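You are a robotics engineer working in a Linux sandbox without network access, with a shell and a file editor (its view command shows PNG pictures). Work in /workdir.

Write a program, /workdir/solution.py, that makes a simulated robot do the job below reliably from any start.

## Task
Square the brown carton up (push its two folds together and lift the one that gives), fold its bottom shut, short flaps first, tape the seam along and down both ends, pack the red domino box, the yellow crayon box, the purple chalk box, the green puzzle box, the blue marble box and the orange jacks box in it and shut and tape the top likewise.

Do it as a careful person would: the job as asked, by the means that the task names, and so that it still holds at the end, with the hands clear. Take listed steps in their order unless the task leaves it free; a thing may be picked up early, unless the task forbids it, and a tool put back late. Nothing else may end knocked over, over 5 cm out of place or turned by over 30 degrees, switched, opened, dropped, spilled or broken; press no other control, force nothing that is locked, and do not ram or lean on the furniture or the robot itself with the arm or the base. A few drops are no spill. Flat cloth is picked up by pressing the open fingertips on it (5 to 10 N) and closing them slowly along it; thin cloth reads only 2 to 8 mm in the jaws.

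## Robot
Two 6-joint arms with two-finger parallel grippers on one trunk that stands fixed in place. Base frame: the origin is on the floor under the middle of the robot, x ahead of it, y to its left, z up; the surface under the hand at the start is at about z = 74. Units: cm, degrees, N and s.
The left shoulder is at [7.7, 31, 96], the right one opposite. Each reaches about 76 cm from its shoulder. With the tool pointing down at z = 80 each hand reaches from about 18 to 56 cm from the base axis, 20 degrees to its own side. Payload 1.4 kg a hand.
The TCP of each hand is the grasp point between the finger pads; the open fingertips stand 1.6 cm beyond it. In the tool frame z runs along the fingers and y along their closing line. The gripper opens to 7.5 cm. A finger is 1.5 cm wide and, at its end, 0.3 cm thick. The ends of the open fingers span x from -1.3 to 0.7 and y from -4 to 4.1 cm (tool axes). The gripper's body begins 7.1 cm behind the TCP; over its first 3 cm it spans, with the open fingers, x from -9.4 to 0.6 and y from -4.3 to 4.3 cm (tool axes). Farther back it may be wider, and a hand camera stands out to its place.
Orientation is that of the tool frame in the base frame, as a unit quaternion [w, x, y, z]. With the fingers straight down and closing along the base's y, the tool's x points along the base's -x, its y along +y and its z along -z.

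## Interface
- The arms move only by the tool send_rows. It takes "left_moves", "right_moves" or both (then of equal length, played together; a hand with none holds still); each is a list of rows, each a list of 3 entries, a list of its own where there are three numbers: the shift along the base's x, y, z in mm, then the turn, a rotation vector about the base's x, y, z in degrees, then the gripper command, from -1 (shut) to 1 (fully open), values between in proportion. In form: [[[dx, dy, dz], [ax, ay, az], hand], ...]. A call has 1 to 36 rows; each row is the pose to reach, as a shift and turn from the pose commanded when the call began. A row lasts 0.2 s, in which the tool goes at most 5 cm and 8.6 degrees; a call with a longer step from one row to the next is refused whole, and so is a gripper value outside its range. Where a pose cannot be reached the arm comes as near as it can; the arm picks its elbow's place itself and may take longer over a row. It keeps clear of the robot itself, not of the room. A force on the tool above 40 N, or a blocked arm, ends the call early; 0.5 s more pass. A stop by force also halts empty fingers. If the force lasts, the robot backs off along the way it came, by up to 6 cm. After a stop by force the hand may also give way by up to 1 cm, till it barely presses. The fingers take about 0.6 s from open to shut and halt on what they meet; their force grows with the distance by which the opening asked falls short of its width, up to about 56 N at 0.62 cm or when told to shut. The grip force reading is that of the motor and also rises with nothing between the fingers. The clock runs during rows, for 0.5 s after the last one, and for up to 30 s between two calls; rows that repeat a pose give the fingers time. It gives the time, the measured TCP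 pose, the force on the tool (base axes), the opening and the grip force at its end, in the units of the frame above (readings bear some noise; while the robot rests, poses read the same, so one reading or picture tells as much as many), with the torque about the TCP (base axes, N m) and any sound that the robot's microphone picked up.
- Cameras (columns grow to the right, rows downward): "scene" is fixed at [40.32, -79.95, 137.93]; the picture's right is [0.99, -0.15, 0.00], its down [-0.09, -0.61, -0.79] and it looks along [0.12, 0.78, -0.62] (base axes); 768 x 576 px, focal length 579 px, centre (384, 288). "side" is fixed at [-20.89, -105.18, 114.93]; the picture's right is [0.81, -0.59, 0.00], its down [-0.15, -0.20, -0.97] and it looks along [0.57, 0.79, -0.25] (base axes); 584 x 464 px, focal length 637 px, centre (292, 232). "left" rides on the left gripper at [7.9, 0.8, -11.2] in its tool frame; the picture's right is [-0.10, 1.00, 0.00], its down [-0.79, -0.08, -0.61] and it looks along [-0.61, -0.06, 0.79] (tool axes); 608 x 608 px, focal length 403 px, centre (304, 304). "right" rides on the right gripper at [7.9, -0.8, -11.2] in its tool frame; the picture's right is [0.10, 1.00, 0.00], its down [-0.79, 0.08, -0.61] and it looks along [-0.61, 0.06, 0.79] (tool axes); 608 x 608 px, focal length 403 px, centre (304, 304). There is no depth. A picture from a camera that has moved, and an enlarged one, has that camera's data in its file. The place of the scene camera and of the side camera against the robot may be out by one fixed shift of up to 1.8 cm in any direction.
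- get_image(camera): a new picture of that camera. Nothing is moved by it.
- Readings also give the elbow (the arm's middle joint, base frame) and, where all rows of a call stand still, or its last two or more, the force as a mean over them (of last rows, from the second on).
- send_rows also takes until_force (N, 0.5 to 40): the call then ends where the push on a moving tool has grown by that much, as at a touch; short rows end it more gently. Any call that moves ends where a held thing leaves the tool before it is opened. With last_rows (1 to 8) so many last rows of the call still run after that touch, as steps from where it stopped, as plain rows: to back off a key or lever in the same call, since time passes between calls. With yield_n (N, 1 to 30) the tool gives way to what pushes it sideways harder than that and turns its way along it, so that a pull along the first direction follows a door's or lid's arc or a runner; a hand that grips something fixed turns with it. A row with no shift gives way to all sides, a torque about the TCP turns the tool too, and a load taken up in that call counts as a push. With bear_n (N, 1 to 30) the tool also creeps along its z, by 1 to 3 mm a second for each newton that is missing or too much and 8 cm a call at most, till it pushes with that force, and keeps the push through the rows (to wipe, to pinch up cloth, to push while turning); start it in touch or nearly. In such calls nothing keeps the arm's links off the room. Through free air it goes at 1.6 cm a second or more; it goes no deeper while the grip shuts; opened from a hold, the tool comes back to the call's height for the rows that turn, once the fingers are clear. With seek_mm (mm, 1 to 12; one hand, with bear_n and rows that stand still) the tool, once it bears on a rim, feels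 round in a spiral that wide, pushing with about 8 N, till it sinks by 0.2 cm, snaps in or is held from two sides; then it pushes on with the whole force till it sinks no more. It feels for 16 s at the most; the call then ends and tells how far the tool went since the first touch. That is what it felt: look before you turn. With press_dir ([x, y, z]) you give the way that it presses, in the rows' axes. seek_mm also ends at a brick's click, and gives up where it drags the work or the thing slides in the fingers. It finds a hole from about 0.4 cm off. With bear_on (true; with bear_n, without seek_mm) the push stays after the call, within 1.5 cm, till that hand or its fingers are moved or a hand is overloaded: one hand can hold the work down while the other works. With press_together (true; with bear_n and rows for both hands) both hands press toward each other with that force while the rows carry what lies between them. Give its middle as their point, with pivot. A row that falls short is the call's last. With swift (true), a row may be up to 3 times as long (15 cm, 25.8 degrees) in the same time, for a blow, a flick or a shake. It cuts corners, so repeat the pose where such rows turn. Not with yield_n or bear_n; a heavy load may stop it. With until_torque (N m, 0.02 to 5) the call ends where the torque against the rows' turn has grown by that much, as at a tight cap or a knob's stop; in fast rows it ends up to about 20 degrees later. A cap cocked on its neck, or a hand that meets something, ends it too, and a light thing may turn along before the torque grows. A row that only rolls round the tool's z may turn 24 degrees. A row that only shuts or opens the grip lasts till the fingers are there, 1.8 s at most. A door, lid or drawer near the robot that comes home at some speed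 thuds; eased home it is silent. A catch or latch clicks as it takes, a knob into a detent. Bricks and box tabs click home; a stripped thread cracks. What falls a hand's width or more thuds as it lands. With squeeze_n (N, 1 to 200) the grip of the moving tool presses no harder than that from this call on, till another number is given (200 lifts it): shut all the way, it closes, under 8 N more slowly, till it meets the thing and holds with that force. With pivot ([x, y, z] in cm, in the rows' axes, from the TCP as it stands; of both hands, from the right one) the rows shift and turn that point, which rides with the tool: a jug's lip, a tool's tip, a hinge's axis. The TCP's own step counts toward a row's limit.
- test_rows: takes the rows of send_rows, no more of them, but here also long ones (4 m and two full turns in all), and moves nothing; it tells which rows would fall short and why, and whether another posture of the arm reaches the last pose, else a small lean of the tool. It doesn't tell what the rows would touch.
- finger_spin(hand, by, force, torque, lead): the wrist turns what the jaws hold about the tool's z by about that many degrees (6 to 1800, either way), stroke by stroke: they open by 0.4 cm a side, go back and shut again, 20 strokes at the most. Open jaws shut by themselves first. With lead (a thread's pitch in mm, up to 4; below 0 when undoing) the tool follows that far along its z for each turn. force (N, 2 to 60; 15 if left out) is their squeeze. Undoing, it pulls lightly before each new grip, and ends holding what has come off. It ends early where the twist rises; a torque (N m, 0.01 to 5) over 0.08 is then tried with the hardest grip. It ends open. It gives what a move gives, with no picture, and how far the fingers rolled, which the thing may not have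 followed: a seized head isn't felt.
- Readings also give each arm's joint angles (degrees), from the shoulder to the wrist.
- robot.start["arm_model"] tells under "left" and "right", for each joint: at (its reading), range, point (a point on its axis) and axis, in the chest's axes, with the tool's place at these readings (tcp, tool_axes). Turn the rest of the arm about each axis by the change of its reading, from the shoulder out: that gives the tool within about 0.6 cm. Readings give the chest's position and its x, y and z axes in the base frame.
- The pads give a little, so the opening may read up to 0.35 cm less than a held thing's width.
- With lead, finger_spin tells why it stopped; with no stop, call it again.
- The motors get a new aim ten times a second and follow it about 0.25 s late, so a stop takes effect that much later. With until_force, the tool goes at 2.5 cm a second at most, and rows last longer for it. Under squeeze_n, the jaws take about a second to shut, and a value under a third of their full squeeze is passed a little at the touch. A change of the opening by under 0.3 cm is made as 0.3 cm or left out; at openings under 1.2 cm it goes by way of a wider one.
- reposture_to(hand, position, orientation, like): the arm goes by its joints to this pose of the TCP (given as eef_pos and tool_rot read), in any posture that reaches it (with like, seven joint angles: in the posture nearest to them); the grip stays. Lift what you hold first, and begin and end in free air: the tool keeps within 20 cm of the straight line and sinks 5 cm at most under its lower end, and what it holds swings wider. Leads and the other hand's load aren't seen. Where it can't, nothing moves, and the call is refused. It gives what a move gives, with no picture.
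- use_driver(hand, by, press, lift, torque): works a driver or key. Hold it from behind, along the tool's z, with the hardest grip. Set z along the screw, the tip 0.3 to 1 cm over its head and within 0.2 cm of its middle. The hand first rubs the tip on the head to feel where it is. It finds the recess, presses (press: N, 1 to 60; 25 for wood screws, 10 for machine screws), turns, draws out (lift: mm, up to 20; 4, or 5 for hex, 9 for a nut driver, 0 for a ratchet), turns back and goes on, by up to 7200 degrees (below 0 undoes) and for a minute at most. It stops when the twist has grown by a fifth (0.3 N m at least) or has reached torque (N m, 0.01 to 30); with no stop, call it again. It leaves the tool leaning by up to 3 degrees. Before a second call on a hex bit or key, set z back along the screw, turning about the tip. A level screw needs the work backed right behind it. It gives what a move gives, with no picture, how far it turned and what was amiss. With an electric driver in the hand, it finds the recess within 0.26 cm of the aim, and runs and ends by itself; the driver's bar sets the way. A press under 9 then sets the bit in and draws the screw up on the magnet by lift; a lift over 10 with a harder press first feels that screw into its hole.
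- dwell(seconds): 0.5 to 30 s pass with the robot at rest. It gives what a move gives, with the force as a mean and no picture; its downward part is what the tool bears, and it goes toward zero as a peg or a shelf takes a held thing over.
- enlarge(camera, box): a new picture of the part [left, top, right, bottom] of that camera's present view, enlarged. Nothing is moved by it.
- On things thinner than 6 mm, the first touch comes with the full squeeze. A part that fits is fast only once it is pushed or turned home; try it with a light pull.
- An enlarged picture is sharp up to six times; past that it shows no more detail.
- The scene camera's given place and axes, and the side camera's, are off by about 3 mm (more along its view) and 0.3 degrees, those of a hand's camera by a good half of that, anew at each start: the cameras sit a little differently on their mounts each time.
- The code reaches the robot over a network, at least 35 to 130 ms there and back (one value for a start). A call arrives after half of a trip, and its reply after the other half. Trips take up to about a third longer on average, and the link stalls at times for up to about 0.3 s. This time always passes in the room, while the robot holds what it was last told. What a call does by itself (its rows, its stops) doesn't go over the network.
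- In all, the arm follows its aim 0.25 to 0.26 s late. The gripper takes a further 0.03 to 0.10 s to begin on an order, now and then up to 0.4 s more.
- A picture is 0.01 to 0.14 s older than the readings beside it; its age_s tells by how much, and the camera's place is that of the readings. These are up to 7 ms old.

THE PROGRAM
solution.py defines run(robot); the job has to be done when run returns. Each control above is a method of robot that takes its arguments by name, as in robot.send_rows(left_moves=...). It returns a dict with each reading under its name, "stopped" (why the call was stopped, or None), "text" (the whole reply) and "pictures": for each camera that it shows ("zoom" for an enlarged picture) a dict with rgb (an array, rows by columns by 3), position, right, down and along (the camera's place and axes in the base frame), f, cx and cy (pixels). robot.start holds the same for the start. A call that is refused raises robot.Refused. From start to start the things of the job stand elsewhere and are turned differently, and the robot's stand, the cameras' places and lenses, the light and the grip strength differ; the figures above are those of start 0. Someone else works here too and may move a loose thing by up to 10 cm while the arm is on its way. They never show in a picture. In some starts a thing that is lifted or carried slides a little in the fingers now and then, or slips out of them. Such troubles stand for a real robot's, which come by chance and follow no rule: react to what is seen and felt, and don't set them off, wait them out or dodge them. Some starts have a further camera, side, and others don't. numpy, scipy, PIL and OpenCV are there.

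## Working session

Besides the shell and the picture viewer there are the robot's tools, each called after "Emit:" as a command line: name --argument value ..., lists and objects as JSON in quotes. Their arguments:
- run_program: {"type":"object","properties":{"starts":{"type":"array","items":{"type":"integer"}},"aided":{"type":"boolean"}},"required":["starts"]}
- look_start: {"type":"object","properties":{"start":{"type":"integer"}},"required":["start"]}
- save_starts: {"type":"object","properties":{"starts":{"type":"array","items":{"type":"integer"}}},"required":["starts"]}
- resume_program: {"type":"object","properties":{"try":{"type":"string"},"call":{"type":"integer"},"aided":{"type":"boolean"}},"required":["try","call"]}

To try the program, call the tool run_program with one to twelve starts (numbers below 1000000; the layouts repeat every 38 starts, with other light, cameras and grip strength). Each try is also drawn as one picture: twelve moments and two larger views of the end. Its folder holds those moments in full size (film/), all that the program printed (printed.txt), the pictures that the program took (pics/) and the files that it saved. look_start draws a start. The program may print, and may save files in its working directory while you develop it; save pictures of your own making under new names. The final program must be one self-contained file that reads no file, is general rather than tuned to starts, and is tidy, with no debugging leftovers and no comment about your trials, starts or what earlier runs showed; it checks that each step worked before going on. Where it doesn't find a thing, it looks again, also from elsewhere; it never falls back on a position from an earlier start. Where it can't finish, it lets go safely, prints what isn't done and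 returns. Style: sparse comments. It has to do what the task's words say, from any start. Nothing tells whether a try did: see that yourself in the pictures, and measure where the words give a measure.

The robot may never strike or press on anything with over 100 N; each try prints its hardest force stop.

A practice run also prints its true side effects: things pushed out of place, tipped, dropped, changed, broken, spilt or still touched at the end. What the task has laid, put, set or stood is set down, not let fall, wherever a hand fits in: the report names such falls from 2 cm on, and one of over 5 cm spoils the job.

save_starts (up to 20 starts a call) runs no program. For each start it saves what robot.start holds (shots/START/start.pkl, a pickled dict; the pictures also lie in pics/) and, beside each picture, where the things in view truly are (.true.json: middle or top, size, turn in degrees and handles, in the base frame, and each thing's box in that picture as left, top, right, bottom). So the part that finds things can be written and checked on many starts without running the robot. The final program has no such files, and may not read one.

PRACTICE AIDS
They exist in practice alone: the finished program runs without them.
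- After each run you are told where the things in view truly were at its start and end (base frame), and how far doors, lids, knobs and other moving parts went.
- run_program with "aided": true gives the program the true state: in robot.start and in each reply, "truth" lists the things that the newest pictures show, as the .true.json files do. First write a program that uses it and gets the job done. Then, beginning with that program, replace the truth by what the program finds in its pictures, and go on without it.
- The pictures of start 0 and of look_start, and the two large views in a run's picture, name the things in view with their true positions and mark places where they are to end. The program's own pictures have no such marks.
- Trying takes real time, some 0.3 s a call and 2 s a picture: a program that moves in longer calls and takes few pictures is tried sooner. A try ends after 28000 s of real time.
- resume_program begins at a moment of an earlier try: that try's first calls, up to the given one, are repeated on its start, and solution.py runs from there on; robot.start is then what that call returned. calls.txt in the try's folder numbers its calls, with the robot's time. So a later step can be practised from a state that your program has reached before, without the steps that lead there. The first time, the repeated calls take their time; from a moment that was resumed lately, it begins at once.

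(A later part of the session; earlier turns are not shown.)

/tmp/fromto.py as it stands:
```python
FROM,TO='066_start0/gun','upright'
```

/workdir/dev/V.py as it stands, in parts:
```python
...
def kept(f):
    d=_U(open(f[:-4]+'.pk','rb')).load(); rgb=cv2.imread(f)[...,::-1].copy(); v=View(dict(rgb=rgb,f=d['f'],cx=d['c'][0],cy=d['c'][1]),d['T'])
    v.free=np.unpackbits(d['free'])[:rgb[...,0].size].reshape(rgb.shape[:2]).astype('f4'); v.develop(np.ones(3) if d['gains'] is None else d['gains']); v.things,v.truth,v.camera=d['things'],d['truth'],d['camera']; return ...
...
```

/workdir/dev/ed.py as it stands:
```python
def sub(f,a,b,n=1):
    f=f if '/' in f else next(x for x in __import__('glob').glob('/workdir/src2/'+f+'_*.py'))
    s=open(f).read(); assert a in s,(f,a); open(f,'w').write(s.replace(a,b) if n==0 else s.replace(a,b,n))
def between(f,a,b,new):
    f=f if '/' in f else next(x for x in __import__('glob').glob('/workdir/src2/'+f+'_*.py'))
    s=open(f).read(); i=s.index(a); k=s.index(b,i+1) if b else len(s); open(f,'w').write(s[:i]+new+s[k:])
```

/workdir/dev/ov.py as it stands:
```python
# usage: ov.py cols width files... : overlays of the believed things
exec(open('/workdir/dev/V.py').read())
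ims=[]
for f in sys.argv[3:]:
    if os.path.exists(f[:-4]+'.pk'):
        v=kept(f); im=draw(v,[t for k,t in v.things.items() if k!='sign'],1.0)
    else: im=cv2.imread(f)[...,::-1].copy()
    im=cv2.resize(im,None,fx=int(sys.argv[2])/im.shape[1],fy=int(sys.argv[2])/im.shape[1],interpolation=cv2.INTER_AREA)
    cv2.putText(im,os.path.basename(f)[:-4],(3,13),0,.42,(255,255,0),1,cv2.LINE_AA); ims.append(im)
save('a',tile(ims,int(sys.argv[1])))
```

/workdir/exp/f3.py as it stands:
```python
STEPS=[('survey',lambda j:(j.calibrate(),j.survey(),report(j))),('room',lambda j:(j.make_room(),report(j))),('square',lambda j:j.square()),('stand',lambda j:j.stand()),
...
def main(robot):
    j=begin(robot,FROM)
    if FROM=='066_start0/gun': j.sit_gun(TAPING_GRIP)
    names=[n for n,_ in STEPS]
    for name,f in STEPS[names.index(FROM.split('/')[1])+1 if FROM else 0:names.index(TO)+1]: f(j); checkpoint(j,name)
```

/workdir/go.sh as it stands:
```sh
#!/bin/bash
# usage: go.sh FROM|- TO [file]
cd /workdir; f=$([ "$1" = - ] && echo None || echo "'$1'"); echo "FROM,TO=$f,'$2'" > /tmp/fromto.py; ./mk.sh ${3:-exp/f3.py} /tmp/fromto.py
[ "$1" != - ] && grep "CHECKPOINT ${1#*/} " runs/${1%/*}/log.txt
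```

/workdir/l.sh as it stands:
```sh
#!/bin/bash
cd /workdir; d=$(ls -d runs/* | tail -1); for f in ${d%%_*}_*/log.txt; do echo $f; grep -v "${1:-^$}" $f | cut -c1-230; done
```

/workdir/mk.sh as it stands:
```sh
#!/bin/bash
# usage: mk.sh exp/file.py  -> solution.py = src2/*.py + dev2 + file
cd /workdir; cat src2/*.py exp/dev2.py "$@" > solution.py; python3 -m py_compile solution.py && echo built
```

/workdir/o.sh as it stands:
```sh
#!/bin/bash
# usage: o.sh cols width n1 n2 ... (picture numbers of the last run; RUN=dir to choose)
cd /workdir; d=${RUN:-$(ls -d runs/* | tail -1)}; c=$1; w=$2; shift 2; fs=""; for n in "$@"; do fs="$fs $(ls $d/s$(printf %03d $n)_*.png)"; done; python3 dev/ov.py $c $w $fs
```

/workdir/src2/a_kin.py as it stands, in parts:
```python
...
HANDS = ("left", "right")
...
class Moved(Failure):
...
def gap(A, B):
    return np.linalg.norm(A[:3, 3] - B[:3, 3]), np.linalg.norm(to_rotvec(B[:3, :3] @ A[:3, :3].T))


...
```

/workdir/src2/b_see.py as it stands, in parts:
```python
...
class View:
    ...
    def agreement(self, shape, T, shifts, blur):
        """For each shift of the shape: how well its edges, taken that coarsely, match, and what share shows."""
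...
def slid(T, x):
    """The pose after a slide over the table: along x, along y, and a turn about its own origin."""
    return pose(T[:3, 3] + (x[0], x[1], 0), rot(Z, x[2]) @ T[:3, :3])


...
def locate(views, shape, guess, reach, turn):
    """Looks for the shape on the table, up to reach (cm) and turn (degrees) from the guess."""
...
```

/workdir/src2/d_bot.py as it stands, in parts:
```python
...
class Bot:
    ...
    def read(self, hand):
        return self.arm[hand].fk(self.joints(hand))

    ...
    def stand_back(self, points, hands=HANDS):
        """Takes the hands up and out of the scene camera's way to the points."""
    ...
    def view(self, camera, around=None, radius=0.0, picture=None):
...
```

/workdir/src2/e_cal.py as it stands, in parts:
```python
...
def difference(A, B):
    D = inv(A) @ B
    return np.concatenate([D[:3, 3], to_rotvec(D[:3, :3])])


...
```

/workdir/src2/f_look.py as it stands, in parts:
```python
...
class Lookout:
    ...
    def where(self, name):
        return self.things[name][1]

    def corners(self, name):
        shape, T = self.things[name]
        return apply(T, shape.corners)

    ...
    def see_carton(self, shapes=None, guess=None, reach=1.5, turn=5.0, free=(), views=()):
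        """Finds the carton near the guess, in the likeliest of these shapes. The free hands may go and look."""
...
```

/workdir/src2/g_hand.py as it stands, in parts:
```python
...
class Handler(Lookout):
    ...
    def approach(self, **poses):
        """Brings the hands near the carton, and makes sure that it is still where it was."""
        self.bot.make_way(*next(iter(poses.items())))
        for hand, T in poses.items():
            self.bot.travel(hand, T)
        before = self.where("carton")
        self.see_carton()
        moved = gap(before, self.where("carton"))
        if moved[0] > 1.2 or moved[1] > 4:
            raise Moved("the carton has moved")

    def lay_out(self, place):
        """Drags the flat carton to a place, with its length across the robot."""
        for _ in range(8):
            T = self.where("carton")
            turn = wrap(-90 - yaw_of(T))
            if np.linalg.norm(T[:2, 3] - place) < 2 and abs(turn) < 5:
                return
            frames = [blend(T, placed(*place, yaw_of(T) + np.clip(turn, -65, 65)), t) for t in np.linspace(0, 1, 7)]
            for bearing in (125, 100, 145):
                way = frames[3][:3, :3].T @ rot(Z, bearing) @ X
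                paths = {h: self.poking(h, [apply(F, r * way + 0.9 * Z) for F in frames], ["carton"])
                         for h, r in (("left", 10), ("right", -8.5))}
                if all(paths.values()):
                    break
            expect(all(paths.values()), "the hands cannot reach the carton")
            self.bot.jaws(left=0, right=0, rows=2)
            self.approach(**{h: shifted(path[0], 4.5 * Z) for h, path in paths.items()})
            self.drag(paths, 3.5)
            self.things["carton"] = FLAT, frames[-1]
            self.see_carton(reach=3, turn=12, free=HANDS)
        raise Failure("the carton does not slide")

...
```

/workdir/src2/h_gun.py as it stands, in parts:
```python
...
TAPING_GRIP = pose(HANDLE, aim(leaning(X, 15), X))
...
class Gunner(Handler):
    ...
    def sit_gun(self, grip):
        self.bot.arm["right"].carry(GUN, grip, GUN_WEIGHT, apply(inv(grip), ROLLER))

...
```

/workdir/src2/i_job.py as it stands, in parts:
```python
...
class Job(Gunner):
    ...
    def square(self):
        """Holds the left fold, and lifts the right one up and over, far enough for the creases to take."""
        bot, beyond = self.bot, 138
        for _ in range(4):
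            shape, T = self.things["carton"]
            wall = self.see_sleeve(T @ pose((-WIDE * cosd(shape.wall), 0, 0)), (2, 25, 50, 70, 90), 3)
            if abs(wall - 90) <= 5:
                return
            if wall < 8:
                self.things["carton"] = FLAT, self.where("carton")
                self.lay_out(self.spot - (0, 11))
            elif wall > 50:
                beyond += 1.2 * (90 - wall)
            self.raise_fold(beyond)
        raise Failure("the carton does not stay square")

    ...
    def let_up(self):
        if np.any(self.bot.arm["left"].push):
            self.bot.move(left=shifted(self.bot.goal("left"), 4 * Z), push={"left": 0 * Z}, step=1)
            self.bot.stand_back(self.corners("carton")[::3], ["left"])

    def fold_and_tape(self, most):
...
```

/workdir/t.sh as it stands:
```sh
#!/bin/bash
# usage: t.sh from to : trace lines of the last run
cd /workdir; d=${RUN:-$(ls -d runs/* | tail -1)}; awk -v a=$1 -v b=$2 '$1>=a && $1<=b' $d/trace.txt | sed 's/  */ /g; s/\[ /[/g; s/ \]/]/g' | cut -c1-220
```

Emit:
resume_program --try "066_start0" --call 300 --aided true

```text
start 0: the program ran to its end; ended at 551 s after 61 calls; force stops 0; side effects: none; picture: runs/071_start0/film.png
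truly, at the start (base frame, cm): brown carton middle [49.4, -17.4, 74.2], turned -98.0 degrees; red domino box middle [37.5, 9.6, 75.7], turned -49.0 degrees; brown carton inside top [45.4, -16.8, 81.8], turned -98.0 degrees; yellow crayon box middle [51.6, 4.5, 75.1], turned -126.0 degrees; purple chalk box middle [56.7, 30.0, 75.3], turned 27.0 degrees; green puzzle box middle [37.5, 21.0, 75.8], turned -34.0 degrees; blue marble box middle [53.7, 18.2, 75.8], turned -5.0 degrees; orange jacks box middle [64.0, 5.9, 75.5], turned -16.0 degrees; brown carton left bottom flap middle [41.9, -12.7, 74.8], turned to 0.0 degrees (shut 90.0, open 0.0); brown carton front bottom flap middle [41.1, -16.2, 74.2], turned to 0.0 degrees (shut 90.0, open 0.0); brown carton left wall middle [49.9, -13.9, 74.8], turned to 2.0 degrees (shut 90.0, open 0.0); brown carton back bottom flap middle [38.9, -31.0, 75.1], turned to 0.0 degrees (shut 90.0, open 0.0); brown carton right bottom flap middle [38.8, -34.5, 74.4], turned to -0.0 degrees (shut 90.0, open 0.0); brown carton back wall middle [47.2, -32.2, 75.1], turned to 178.0 degrees (shut 90.0, open 0.0); brown carton left top flap middle [57.8, -15.0, 74.8], turned to 0.0 degrees (shut 90.0, open 0.0); pink gift tray middle [50.0, 62.8, 76.5], turned -90.0 degrees
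truly, at the end (base frame, cm): brown carton middle [34.9, -12.8, 86.1], turned -88.0 degrees; red domino box middle [37.5, 9.6, 75.7], turned -49.0 degrees; brown carton inside top [42.5, -12.6, 90.1], turned -88.0 degrees; yellow crayon box middle [42.1, 32.0, 75.1], turned 162.0 degrees; purple chalk box middle [56.7, 30.0, 75.3], turned 27.0 degrees; green puzzle box middle [37.5, 21.0, 75.8], turned -34.0 degrees; blue marble box middle [53.7, 18.1, 75.8], turned -5.0 degrees; orange jacks box middle [64.0, 5.9, 75.5], turned -16.0 degrees; brown carton left wall middle [42.2, -1.7, 86.1], turned to 87.4 degrees (shut 90.0, open 0.0); brown carton right wall middle [42.9, -24.1, 86.1], turned to 87.4 degrees (shut 90.0, open 0.0); brown carton left bottom flap middle [42.2, -5.5, 90.3], turned to 90.0 degrees (shut 90.0, open 0.0); brown carton right bottom flap middle [42.9, -20.3, 90.3], turned to 90.0 degrees (shut 90.0, open 0.0); brown carton left top flap middle [42.2, -1.7, 78.2], turned to -0.0 degrees (shut 90.0, open 0.0); brown carton right top flap middle [42.9, -24.1, 78.2], turned to -0.0 degrees (shut 90.0, open 0.0); brown carton front bottom flap middle [38.7, -12.7, 90.7], turned to 90.2 degrees (shut 90.0, open 0.0); brown carton back bottom flap middle [46.4, -13.1, 90.7], turned to 90.3 degrees (shut 90.0, open 0.0)
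truly, parts that move: brown carton left bottom flap turns from 90 (shut) to 0 (open) degrees: 0 at the start, 0 to 90 on the way, 90 at the end; brown carton front bottom flap turns from 90 (shut) to 0 (open) degrees: 0 at the start, 0 to 90.3 on the way, 90.2 at the end; brown carton left wall turns from 90 (shut) to 0 (open) degrees: 2 at the start, 2 to 87.4 on the way, 87.4 at the end; brown carton back bottom flap turns from 90 (shut) to 0 (open) degrees: 0 at the start, 0 to 90.3 on the way, 90.3 at the end; brown carton right bottom flap turns from 90 (shut) to 0 (open) degrees: -0 at the start, -0 to 90 on the way, 90 at the end; brown carton back wall turns from 90 (shut) to 0 (open) degrees: 178 at the start, 92.6 to 178 on the way, 92.6 at the end; brown carton left top flap turns from 90 (shut) to 0 (open) degrees: 0 at the start, 0 to 0 on the way, -0 at the end; brown carton right wall turns from 90 (shut) to 0 (open) degrees: 87.4 at the start, 87.4 to 87.4 on the way, 87.4 at the end
```

```bash
cd /workdir; ./l.sh
```

```text
runs/071_start0/log.txt
  held [-0.2  0.   0.   0.1  2.1 -1.6] mid [ 43.9 -39.5  98.6] tilt 92 ([43.8, -39.5, 98.1], 93)
  held [-0.2  0.  -0.1 -0.2  0.7 -0.4] mid [ 43.6 -41.5 108.9] tilt 91 ([43.4, -41.3, 108.6], 91)
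  see main:2145>tape_half:1962 (42.4,-13.2,-88)->(43.0,-13.3,-88) r-90 w90 n665 sh0.62 sc0.47 v3 | [35.4, -13.4, 86.1] yaw -88.0 tilt 90 wall 87.4 bbf=90 fbf=90 lbf=90 rbf=90
  tape [ 5.8 14.8] rips 8 True
CHECKPOINT half call 350 t 536.8 real 115
  !! FAIL approach:1347>see_carton:1058 the carton is not to be seen as it should be
ABORT Failure('the carton is not to be seen as it should be') [('main', 2145), ('<lambda>', 2140), ('slide', 1461), ('<genexpr>', 1461), ('clamp', 1429), ('approach', 1347), ('_seen', 2074), ('see_carton', 1058), ('expect', 41)]
  TRUE abort [34.9, -12.8, 86.1] yaw -88.0 tilt 90 wall 87.4 bbf=90 fbf=90 lbf=90 rbf=90
```

```bash
cd /workdir; ls runs/071_start0/s*.png | xargs -n1 basename | tr '\n' ' '; ./t.sh 346 360; ./o.sh 4 480 62 63 64 65 66 67 68 69
```

```text
s057_see_gun_held_right.png s058_see_gun_held_scene.png s059_see_gun_held_right.png s060_see_gun_held_scene.png s061_see_gun_right.png s062_tape_half_right.png s063_see_carton_scene.png s064_see_carton_right.png s065_see_carton_scene.png s066_see_carton_left.png s067_see_carton_right.png s068_see_carton_scene.png s069_abort_snap.png 350 tape_half:1965>let_up:1970 l [42.4 -4.7 95.] e[0.2 0.5 -0.4] r1 w3.59
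351 clamp:1428>jaws:751 l [42.4 -4.8 95.4] e[0.3 0.4 -0.] r0 w0.0 r [40. -27.4 100.1] e[0.6 0.3 -0.7] r1 w0.0
352 approach:1345>travel:805 l [42.6 1. 90.1] e[0. 0.1 -0.4] r1 w0.0
353 approach:1345>travel:805 r [43.4 -27.3 90.1] e[0.1 0.3 -0.4] r1 w0.0
```

View /workdir/pics/a.png

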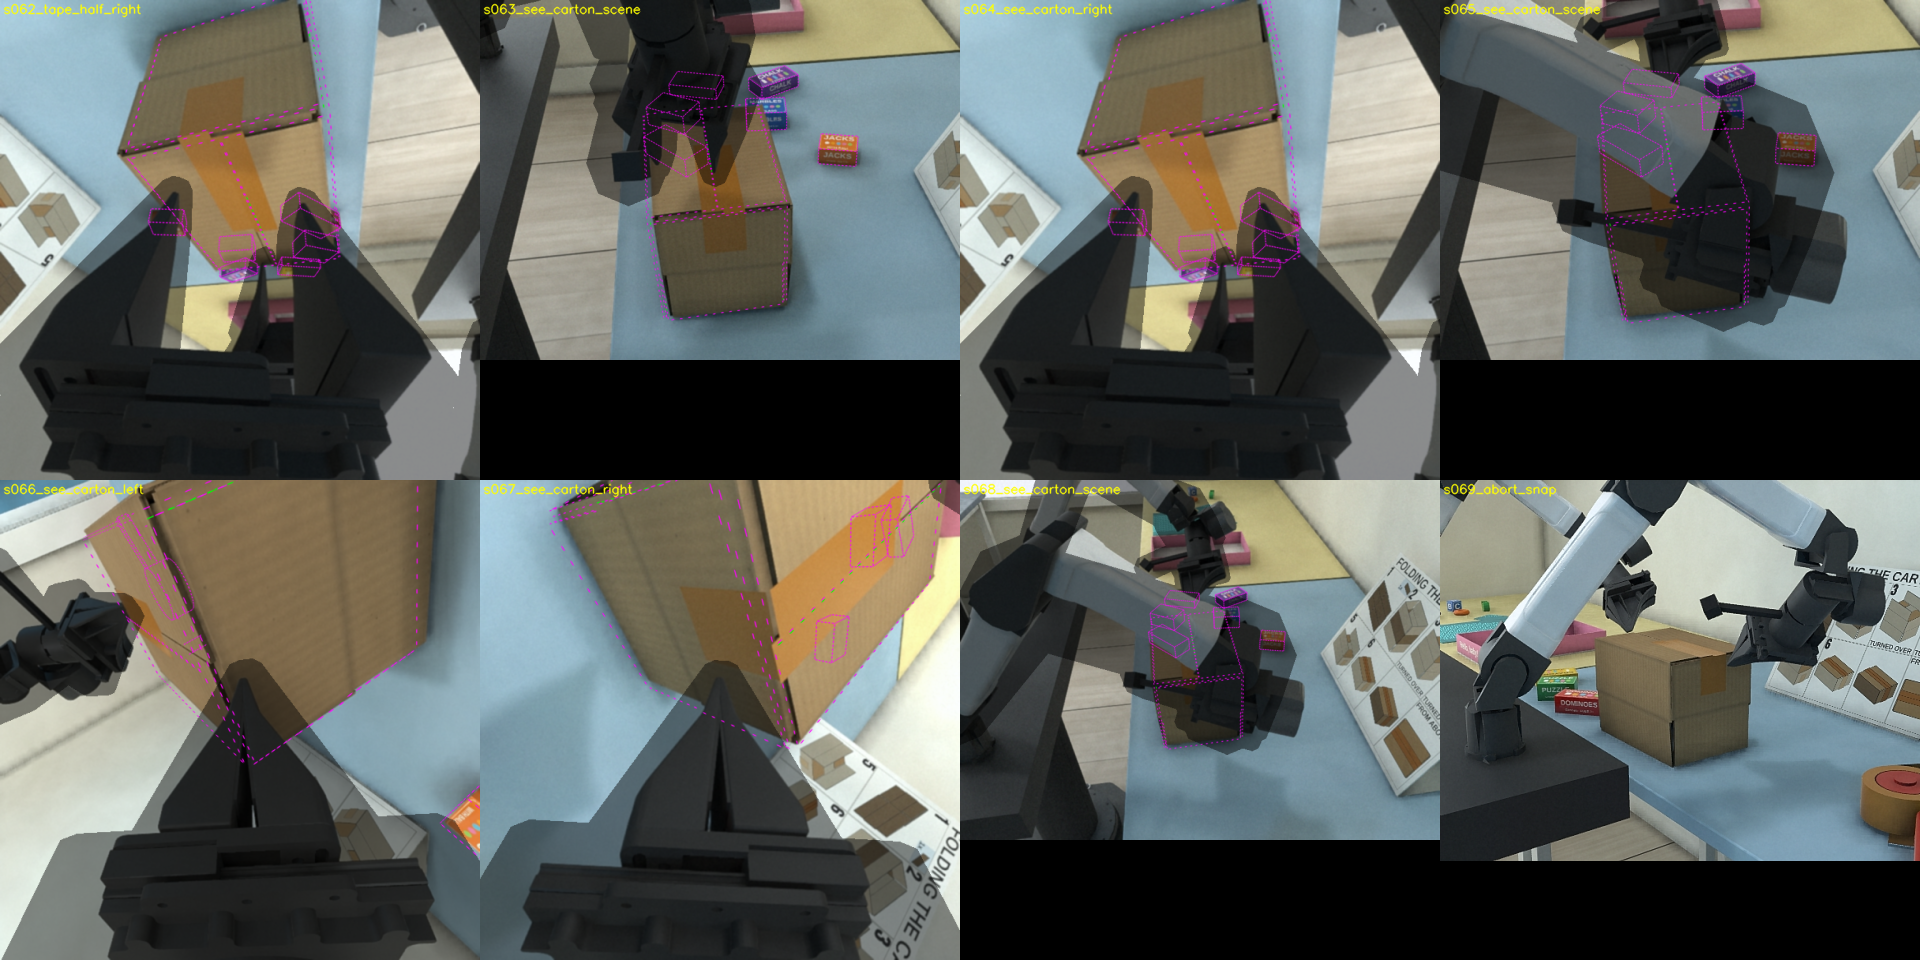

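```bash
cd /workdir; cat > /tmp/a.py <<'E'
exec(open('/workdir/dev/V.py').read())
vs=[kept(glob.glob(f'/workdir/runs/071_start0/s0{n}*.png')[0]) for n in (65,66,67)]
sh,T=vs[0].things['carton']
def rep(tag,s,T): print(tag,difference(T,s.T)[[0,1,5]],s.count,round(s.share,2),round(s.score,2),round(s.merit,2),round(s.doubt,2))
def coarse(vs,sh,T): 
    a=np.array([v.agreement(sh,T,np.zeros((1,3)),1.0) for v in vs])[...,0]; return round(a[:,0].sum()/max(a[:,1].sum(),.3),2)
for d in ((0,0,0),(2,0,0),(0,2,0),(-3,3,0),(0,-5,0),(7,-5,0)):
    U=slid(T,d); t=time.time(); n=locate(vs,sh,U,1,4); f=locate(vs,sh,U,10,12); print(d,round(time.time()-t,1),coarse(vs,sh,n.T),coarse(vs,sh,f.T)); rep(' near',n,U); rep(' far',f,U)
print('070'); fs=sorted(glob.glob('/workdir/runs/070_start0/s*.png')); vs=[kept(f) for f in fs[:3]]; sh,U=vs[0].things['carton']
n=locate(vs,sh,U,1,4); f=locate(vs,sh,U,10,12); print(coarse(vs,sh,n.T),coarse(vs,sh,f.T)); rep(' near',n,U); rep(' far',f,U)
E
python3 /tmp/a.py
```

```text
(0, 0, 0) 0.4 0.63 0.63
 near [-0.63 -0.65  0.46] 358 0.38 0.32 0.7 0.07
 far [-0.63 -0.65  0.46] 358 0.38 0.32 0.7 0.07
(2, 0, 0) 0.4 0.35 0.63
 near [-1.08 -1.51 -1.97] 398 0.23 0.0 0.23 0.14
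 far [-0.68 -2.65  0.46] 358 0.38 0.32 0.7 0.07
(0, 2, 0) 0.4 0.63 0.63
 near [ 1.05 -0.6   0.15] 358 0.39 0.34 0.72 0.07
 far [ 1.37 -0.7   0.46] 358 0.38 0.32 0.7 0.07
(-3, 3, 0) 0.4 0.34 0.63
 near [ 1.23  0.72 -5.17] 286 0.31 0.0 0.31 0.09
 far [2.46 2.27 0.46] 358 0.38 0.32 0.7 0.07
(0, -5, 0) 0.4 0.09 0.63
 near [ 1.   -0.08  2.76] 406 0.18 -0.18 0.0 0.13
 far [-5.62 -0.5   0.46] 358 0.38 0.32 0.7 0.07
(7, -5, 0) 0.4 -0.12 0.63
 near [-0.85 -0.06 -0.08] 506 0.07 -0.34 -0.27 0.28
 far [-5.82 -7.5   0.46] 358 0.38 0.32 0.7 0.07
070
0.01 0.54
 near [-0.92 -0.09 -0.46] 444 0.19 -0.19 -0.01 0.21
 far [-6.84  1.16 -5.95] 398 0.47 0.35 0.82 0.07
```

```bash
cd /workdir; python3 - <<'E'
exec(open('dev/ed.py').read())
between('g','        before = self.where("carton")\n        self.see_carton()','    def lay_out','''        shape, T = self.things["carton"]
        views = [self.bot.view("scene", T[:3, 3] + shape.middle * Z, 28)] + [self.bot.view(h) for h in poses]
        near, far = locate(views, shape, T, 1, 4), locate(views, shape, T, 10, 12)
        if far.count > 40 and far.score > 0.15 and far.share > 0.28 and far.merit > near.merit - 0.05:
            if gap(T, far.T)[0] > 1.6 or gap(T, far.T)[1] > 5:
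                self.things["carton"] = shape, far.T
                raise Moved("the carton has moved")

''')
sub('i','''            self.bot.stand_back(self.corners("carton")[::3], ["left"])
''','''            self.see_carton(free=HANDS)
''')
sub('/workdir/exp/f3.py',"if FROM=='066_start0/gun': j.sit_gun(TAPING_GRIP)","if FROM=='071_start0/half': j.see_carton(free=HANDS)")
E
./go.sh 071_start0/half upright
```

```text
built
CHECKPOINT half call 350 t 536.8 real 115
```

Emit:
resume_program --try "071_start0" --call 350 --aided true

```text
start 0: the program ran to its end; ended at 831 s after 191 calls; force stops 0; side effects: none; picture: runs/072_start0/film.png
truly, at the start (base frame, cm): brown carton middle [49.4, -17.4, 74.2], turned -98.0 degrees; red domino box middle [37.5, 9.6, 75.7], turned -49.0 degrees; brown carton inside top [45.4, -16.8, 81.8], turned -98.0 degrees; yellow crayon box middle [51.6, 4.5, 75.1], turned -126.0 degrees; purple chalk box middle [56.7, 30.0, 75.3], turned 27.0 degrees; green puzzle box middle [37.5, 21.0, 75.8], turned -34.0 degrees; blue marble box middle [53.7, 18.2, 75.8], turned -5.0 degrees; orange jacks box middle [64.0, 5.9, 75.5], turned -16.0 degrees; brown carton left bottom flap middle [41.9, -12.7, 74.8], turned to 0.0 degrees (shut 90.0, open 0.0); brown carton front bottom flap middle [41.1, -16.2, 74.2], turned to 0.0 degrees (shut 90.0, open 0.0); brown carton left wall middle [49.9, -13.9, 74.8], turned to 2.0 degrees (shut 90.0, open 0.0); brown carton back bottom flap middle [38.9, -31.0, 75.1], turned to 0.0 degrees (shut 90.0, open 0.0); brown carton right bottom flap middle [38.8, -34.5, 74.4], turned to -0.0 degrees (shut 90.0, open 0.0); brown carton back wall middle [47.2, -32.2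, 75.1], turned to 178.0 degrees (shut 90.0, open 0.0); brown carton left top flap middle [57.8, -15.0, 74.8], turned to 0.0 degrees (shut 90.0, open 0.0); pink gift tray middle [50.0, 62.8, 76.5], turned -90.0 degrees
truly, at the end (base frame, cm): brown carton middle [42.2, -18.1, 74.2], turned 100.0 degrees; red domino box middle [37.5, 9.6, 75.7], turned -49.0 degrees; yellow crayon box middle [42.1, 32.0, 75.1], turned 162.0 degrees; purple chalk box middle [56.7, 30.0, 75.3], turned 27.0 degrees; green puzzle box middle [37.5, 21.0, 75.8], turned -34.0 degrees; blue marble box middle [53.7, 18.1, 75.8], turned -5.0 degrees; orange jacks box middle [64.0, 5.9, 75.5], turned -16.0 degrees; brown carton back top flap middle [33.8, -19.0, 89.5], turned to -0.1 degrees (shut 90.0, open 0.0); brown carton right top flap middle [32.2, -8.3, 81.8], turned to 0.0 degrees (shut 90.0, open 0.0); brown carton back wall middle [42.0, -17.5, 89.5], turned to 92.6 degrees (shut 90.0, open 0.0); brown carton right wall middle [40.1, -6.8, 81.9], turned to 87.4 degrees (shut 90.0, open 0.0); brown carton front top flap middle [33.9, -19.7, 74.5], turned to 4.5 degrees (shut 90.0, open 0.0); brown carton left top flap middle [36.2, -30.2, 81.9], turned to 0.5 degrees (shut 90.0, open 0.0); brown carton back bottom flap middle [46.5, -16.7, 85.7], turned to 90.2 degrees (shut 90.0, open 0.0); brown carton right bottom flap middle [44.9, -9.8, 82.0], turned to 89.9 degrees (shut 90.0, open 0.0); brown carton front bottom flap middle [46.6, -17.3, 78.0], turned to 90.3 degrees (shut 90.0, open 0.0)
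truly, parts that move: brown carton left bottom flap turns from 90 (shut) to 0 (open) degrees: 0 at the start, 0 to 90 on the way, 90 at the end; brown carton front bottom flap turns from 90 (shut) to 0 (open) degrees: 0 at the start, 0 to 90.3 on the way, 90.3 at the end; brown carton left wall turns from 90 (shut) to 0 (open) degrees: 2 at the start, 2 to 87.4 on the way, 87.4 at the end; brown carton back bottom flap turns from 90 (shut) to 0 (open) degrees: 0 at the start, 0 to 90.3 on the way, 90.2 at the end; brown carton right bottom flap turns from 90 (shut) to 0 (open) degrees: -0 at the start, -0 to 90 on the way, 89.9 at the end; brown carton back wall turns from 90 (shut) to 0 (open) degrees: 178 at the start, 92.6 to 178 on the way, 92.6 at the end; brown carton left top flap turns from 90 (shut) to 0 (open) degrees: 0 at the start, 0 to 0.5 on the way, 0.5 at the end; brown carton right wall turns from 90 (shut) to 0 (open) degrees: 87.4 at the start, 87.4 to 87.4 on the way, 87.4 at the end
```

```bash
cd /workdir; ./l.sh
```

```text
runs/072_start0/log.txt
  see run:2098>main:2145 (43.0,-13.3,-88)->(42.6,-12.7,-88) r-90 w90 n835 sh0.56 sc0.27 v3 | [34.9, -12.8, 86.1] yaw -88.0 tilt 90 wall 87.4 bbf=90 fbf=90 ftf=4 lbf=90 rbf=90
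  see slide:1463>clamp:1442 (43.0,-13.0,-44)->(43.8,-11.8,-45) r-90 w90 n844 sh0.70 sc0.39 v3 | [38.3, -17.5, 86.1] yaw -44.0 tilt 90 wall 87.4 bbf=90 fbf=90 ftf=4 lbf=90 rbf=90
  see slide:1463>clamp:1442 (43.0,-13.0,46)->(42.9,-12.9,44) r-90 w90 n882 sh0.62 sc0.38 v3 | [48.1, -19.1, 86.1] yaw 45.0 tilt 90 wall 87.4 bbf=90 fbf=90 lbf=90 rbf=90
  see slide:1463>clamp:1442 (43.0,-13.0,90)->(44.5,-12.9,92) r-90 w90 n863 sh0.57 sc0.36 v3 | [52.2, -13.4, 86.1] yaw 92.0 tilt 90 wall 87.4 bbf=90 fbf=90 lbf=90 rbf=90
CHECKPOINT turned call 436 t 668.5 real 213
  held [ 0.2  0.   0.3  0.   0.5 -1.9] mid [ 46.2 -39.1  99.2] tilt 91 ([46.0, -39.1, 98.7], 91)
  held [ 0.   0.  -0.   0.4  0.2 -0.2] mid [ 45.6 -41.4 109.3] tilt 91 ([45.4, -41.2, 108.9], 91)
  see tape_half:1961>let_up:1973 (44.5,-12.9,-88)->(44.7,-12.3,-88) r-90 w90 n852 sh0.62 sc0.28 v3 | [52.4, -13.1, 86.1] yaw 92.0 tilt 90 wall 87.4 bbf=90 fbf=90 lbf=90 rbf=90
  see main:2147>tape_half:1964 (44.7,-12.3,-88)->(44.7,-12.8,-88) r-90 w90 n1001 sh0.53 sc0.26 v4 | [52.4, -13.1, 86.1] yaw 92.0 tilt 90 wall 87.4 bbf=90 fbf=90 lbf=90 rbf=90
  tape [ 5.8 21.3] rips 9 True
CHECKPOINT taped call 516 t 780.9 real 362
  see turn_over:1986>tumble:1784 (45.0,-17.0,-90)->(42.1,-17.4,-80) r-180 w90 n300 sh0.82 sc0.80 v1 | [42.2, -18.1, 74.2] yaw 100.0 tilt 0 wall 87.4 bbf=90 ftf=4 lbf=90
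  !! STOP set_on_end:1807>approach:1345 row 26 (row 26: the arm would meet the robot's body; short by 0.6 cm and 0.0 degrees)
  !! FAIL approach:1345>travel:805 row 26 (row 26: the arm would meet the robot's body; short by 0.6 cm and 0.0 degrees)
ABORT Failure("row 26 (row 26: the arm would meet the robot's body; short by 0.6 cm and 0.0 degrees)") [('main', 2147), ('<lambda>', 2142), ('turn_over', 1987), ('set_on_end', 1807), ('approach', 1345), ('travel', 805), ('_played'
  TRUE abort [42.2, -18.1, 74.2] yaw 100.0 tilt 0 wall 87.4 bbf=90 fbf=90 ftf=4 rbf=90
```

```bash
cd /workdir; wc -l src2/*.py exp/f3.py exp/dev2.py dev/dry.py; cat go.sh; cat exp/f3.py
```

```text
   209 src2/a_kin.py
   287 src2/b_see.py
    51 src2/c_things.py
   343 src2/d_bot.py
    76 src2/e_cal.py
   143 src2/f_look.py
   356 src2/g_hand.py
   165 src2/h_gun.py
   357 src2/i_job.py
     8 exp/f3.py
   152 exp/dev2.py
   106 dev/dry.py
  2253 total
#!/bin/bash
# usage: go.sh FROM|- TO [file]
cd /workdir; f=$([ "$1" = - ] && echo None || echo "'$1'"); echo "FROM,TO=$f,'$2'" > /tmp/fromto.py; ./mk.sh ${3:-exp/f3.py} /tmp/fromto.py
[ "$1" != - ] && grep "CHECKPOINT ${1#*/} " runs/${1%/*}/log.txt
STEPS=[('survey',lambda j:(j.calibrate(),j.survey(),report(j))),('room',lambda j:(j.make_room(),report(j))),('square',lambda j:j.square()),('stand',lambda j:j.stand()),
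 ('short',lambda j:(j.slide(j.spot),j.fold_short_flaps(120))),('far',lambda j:j.fold_far_flap()),('near',lambda j:j.fold_near_flap()),('gun',lambda j:j.pick_gun()),('half',lambda j:j.tape_half(12)),
 ('turned',lambda j:j.slide(j.spot,turn=180)),('taped',lambda j:j.tape_half(20.5)),('upright',lambda j:j.turn_over())]
def main(robot):
    j=begin(robot,FROM)
    if FROM=='071_start0/half': j.see_carton(free=HANDS)
    names=[n for n,_ in STEPS]
    for name,f in STEPS[names.index(FROM.split('/')[1])+1 if FROM else 0:names.index(TO)+1]: f(j); checkpoint(j,name)
```

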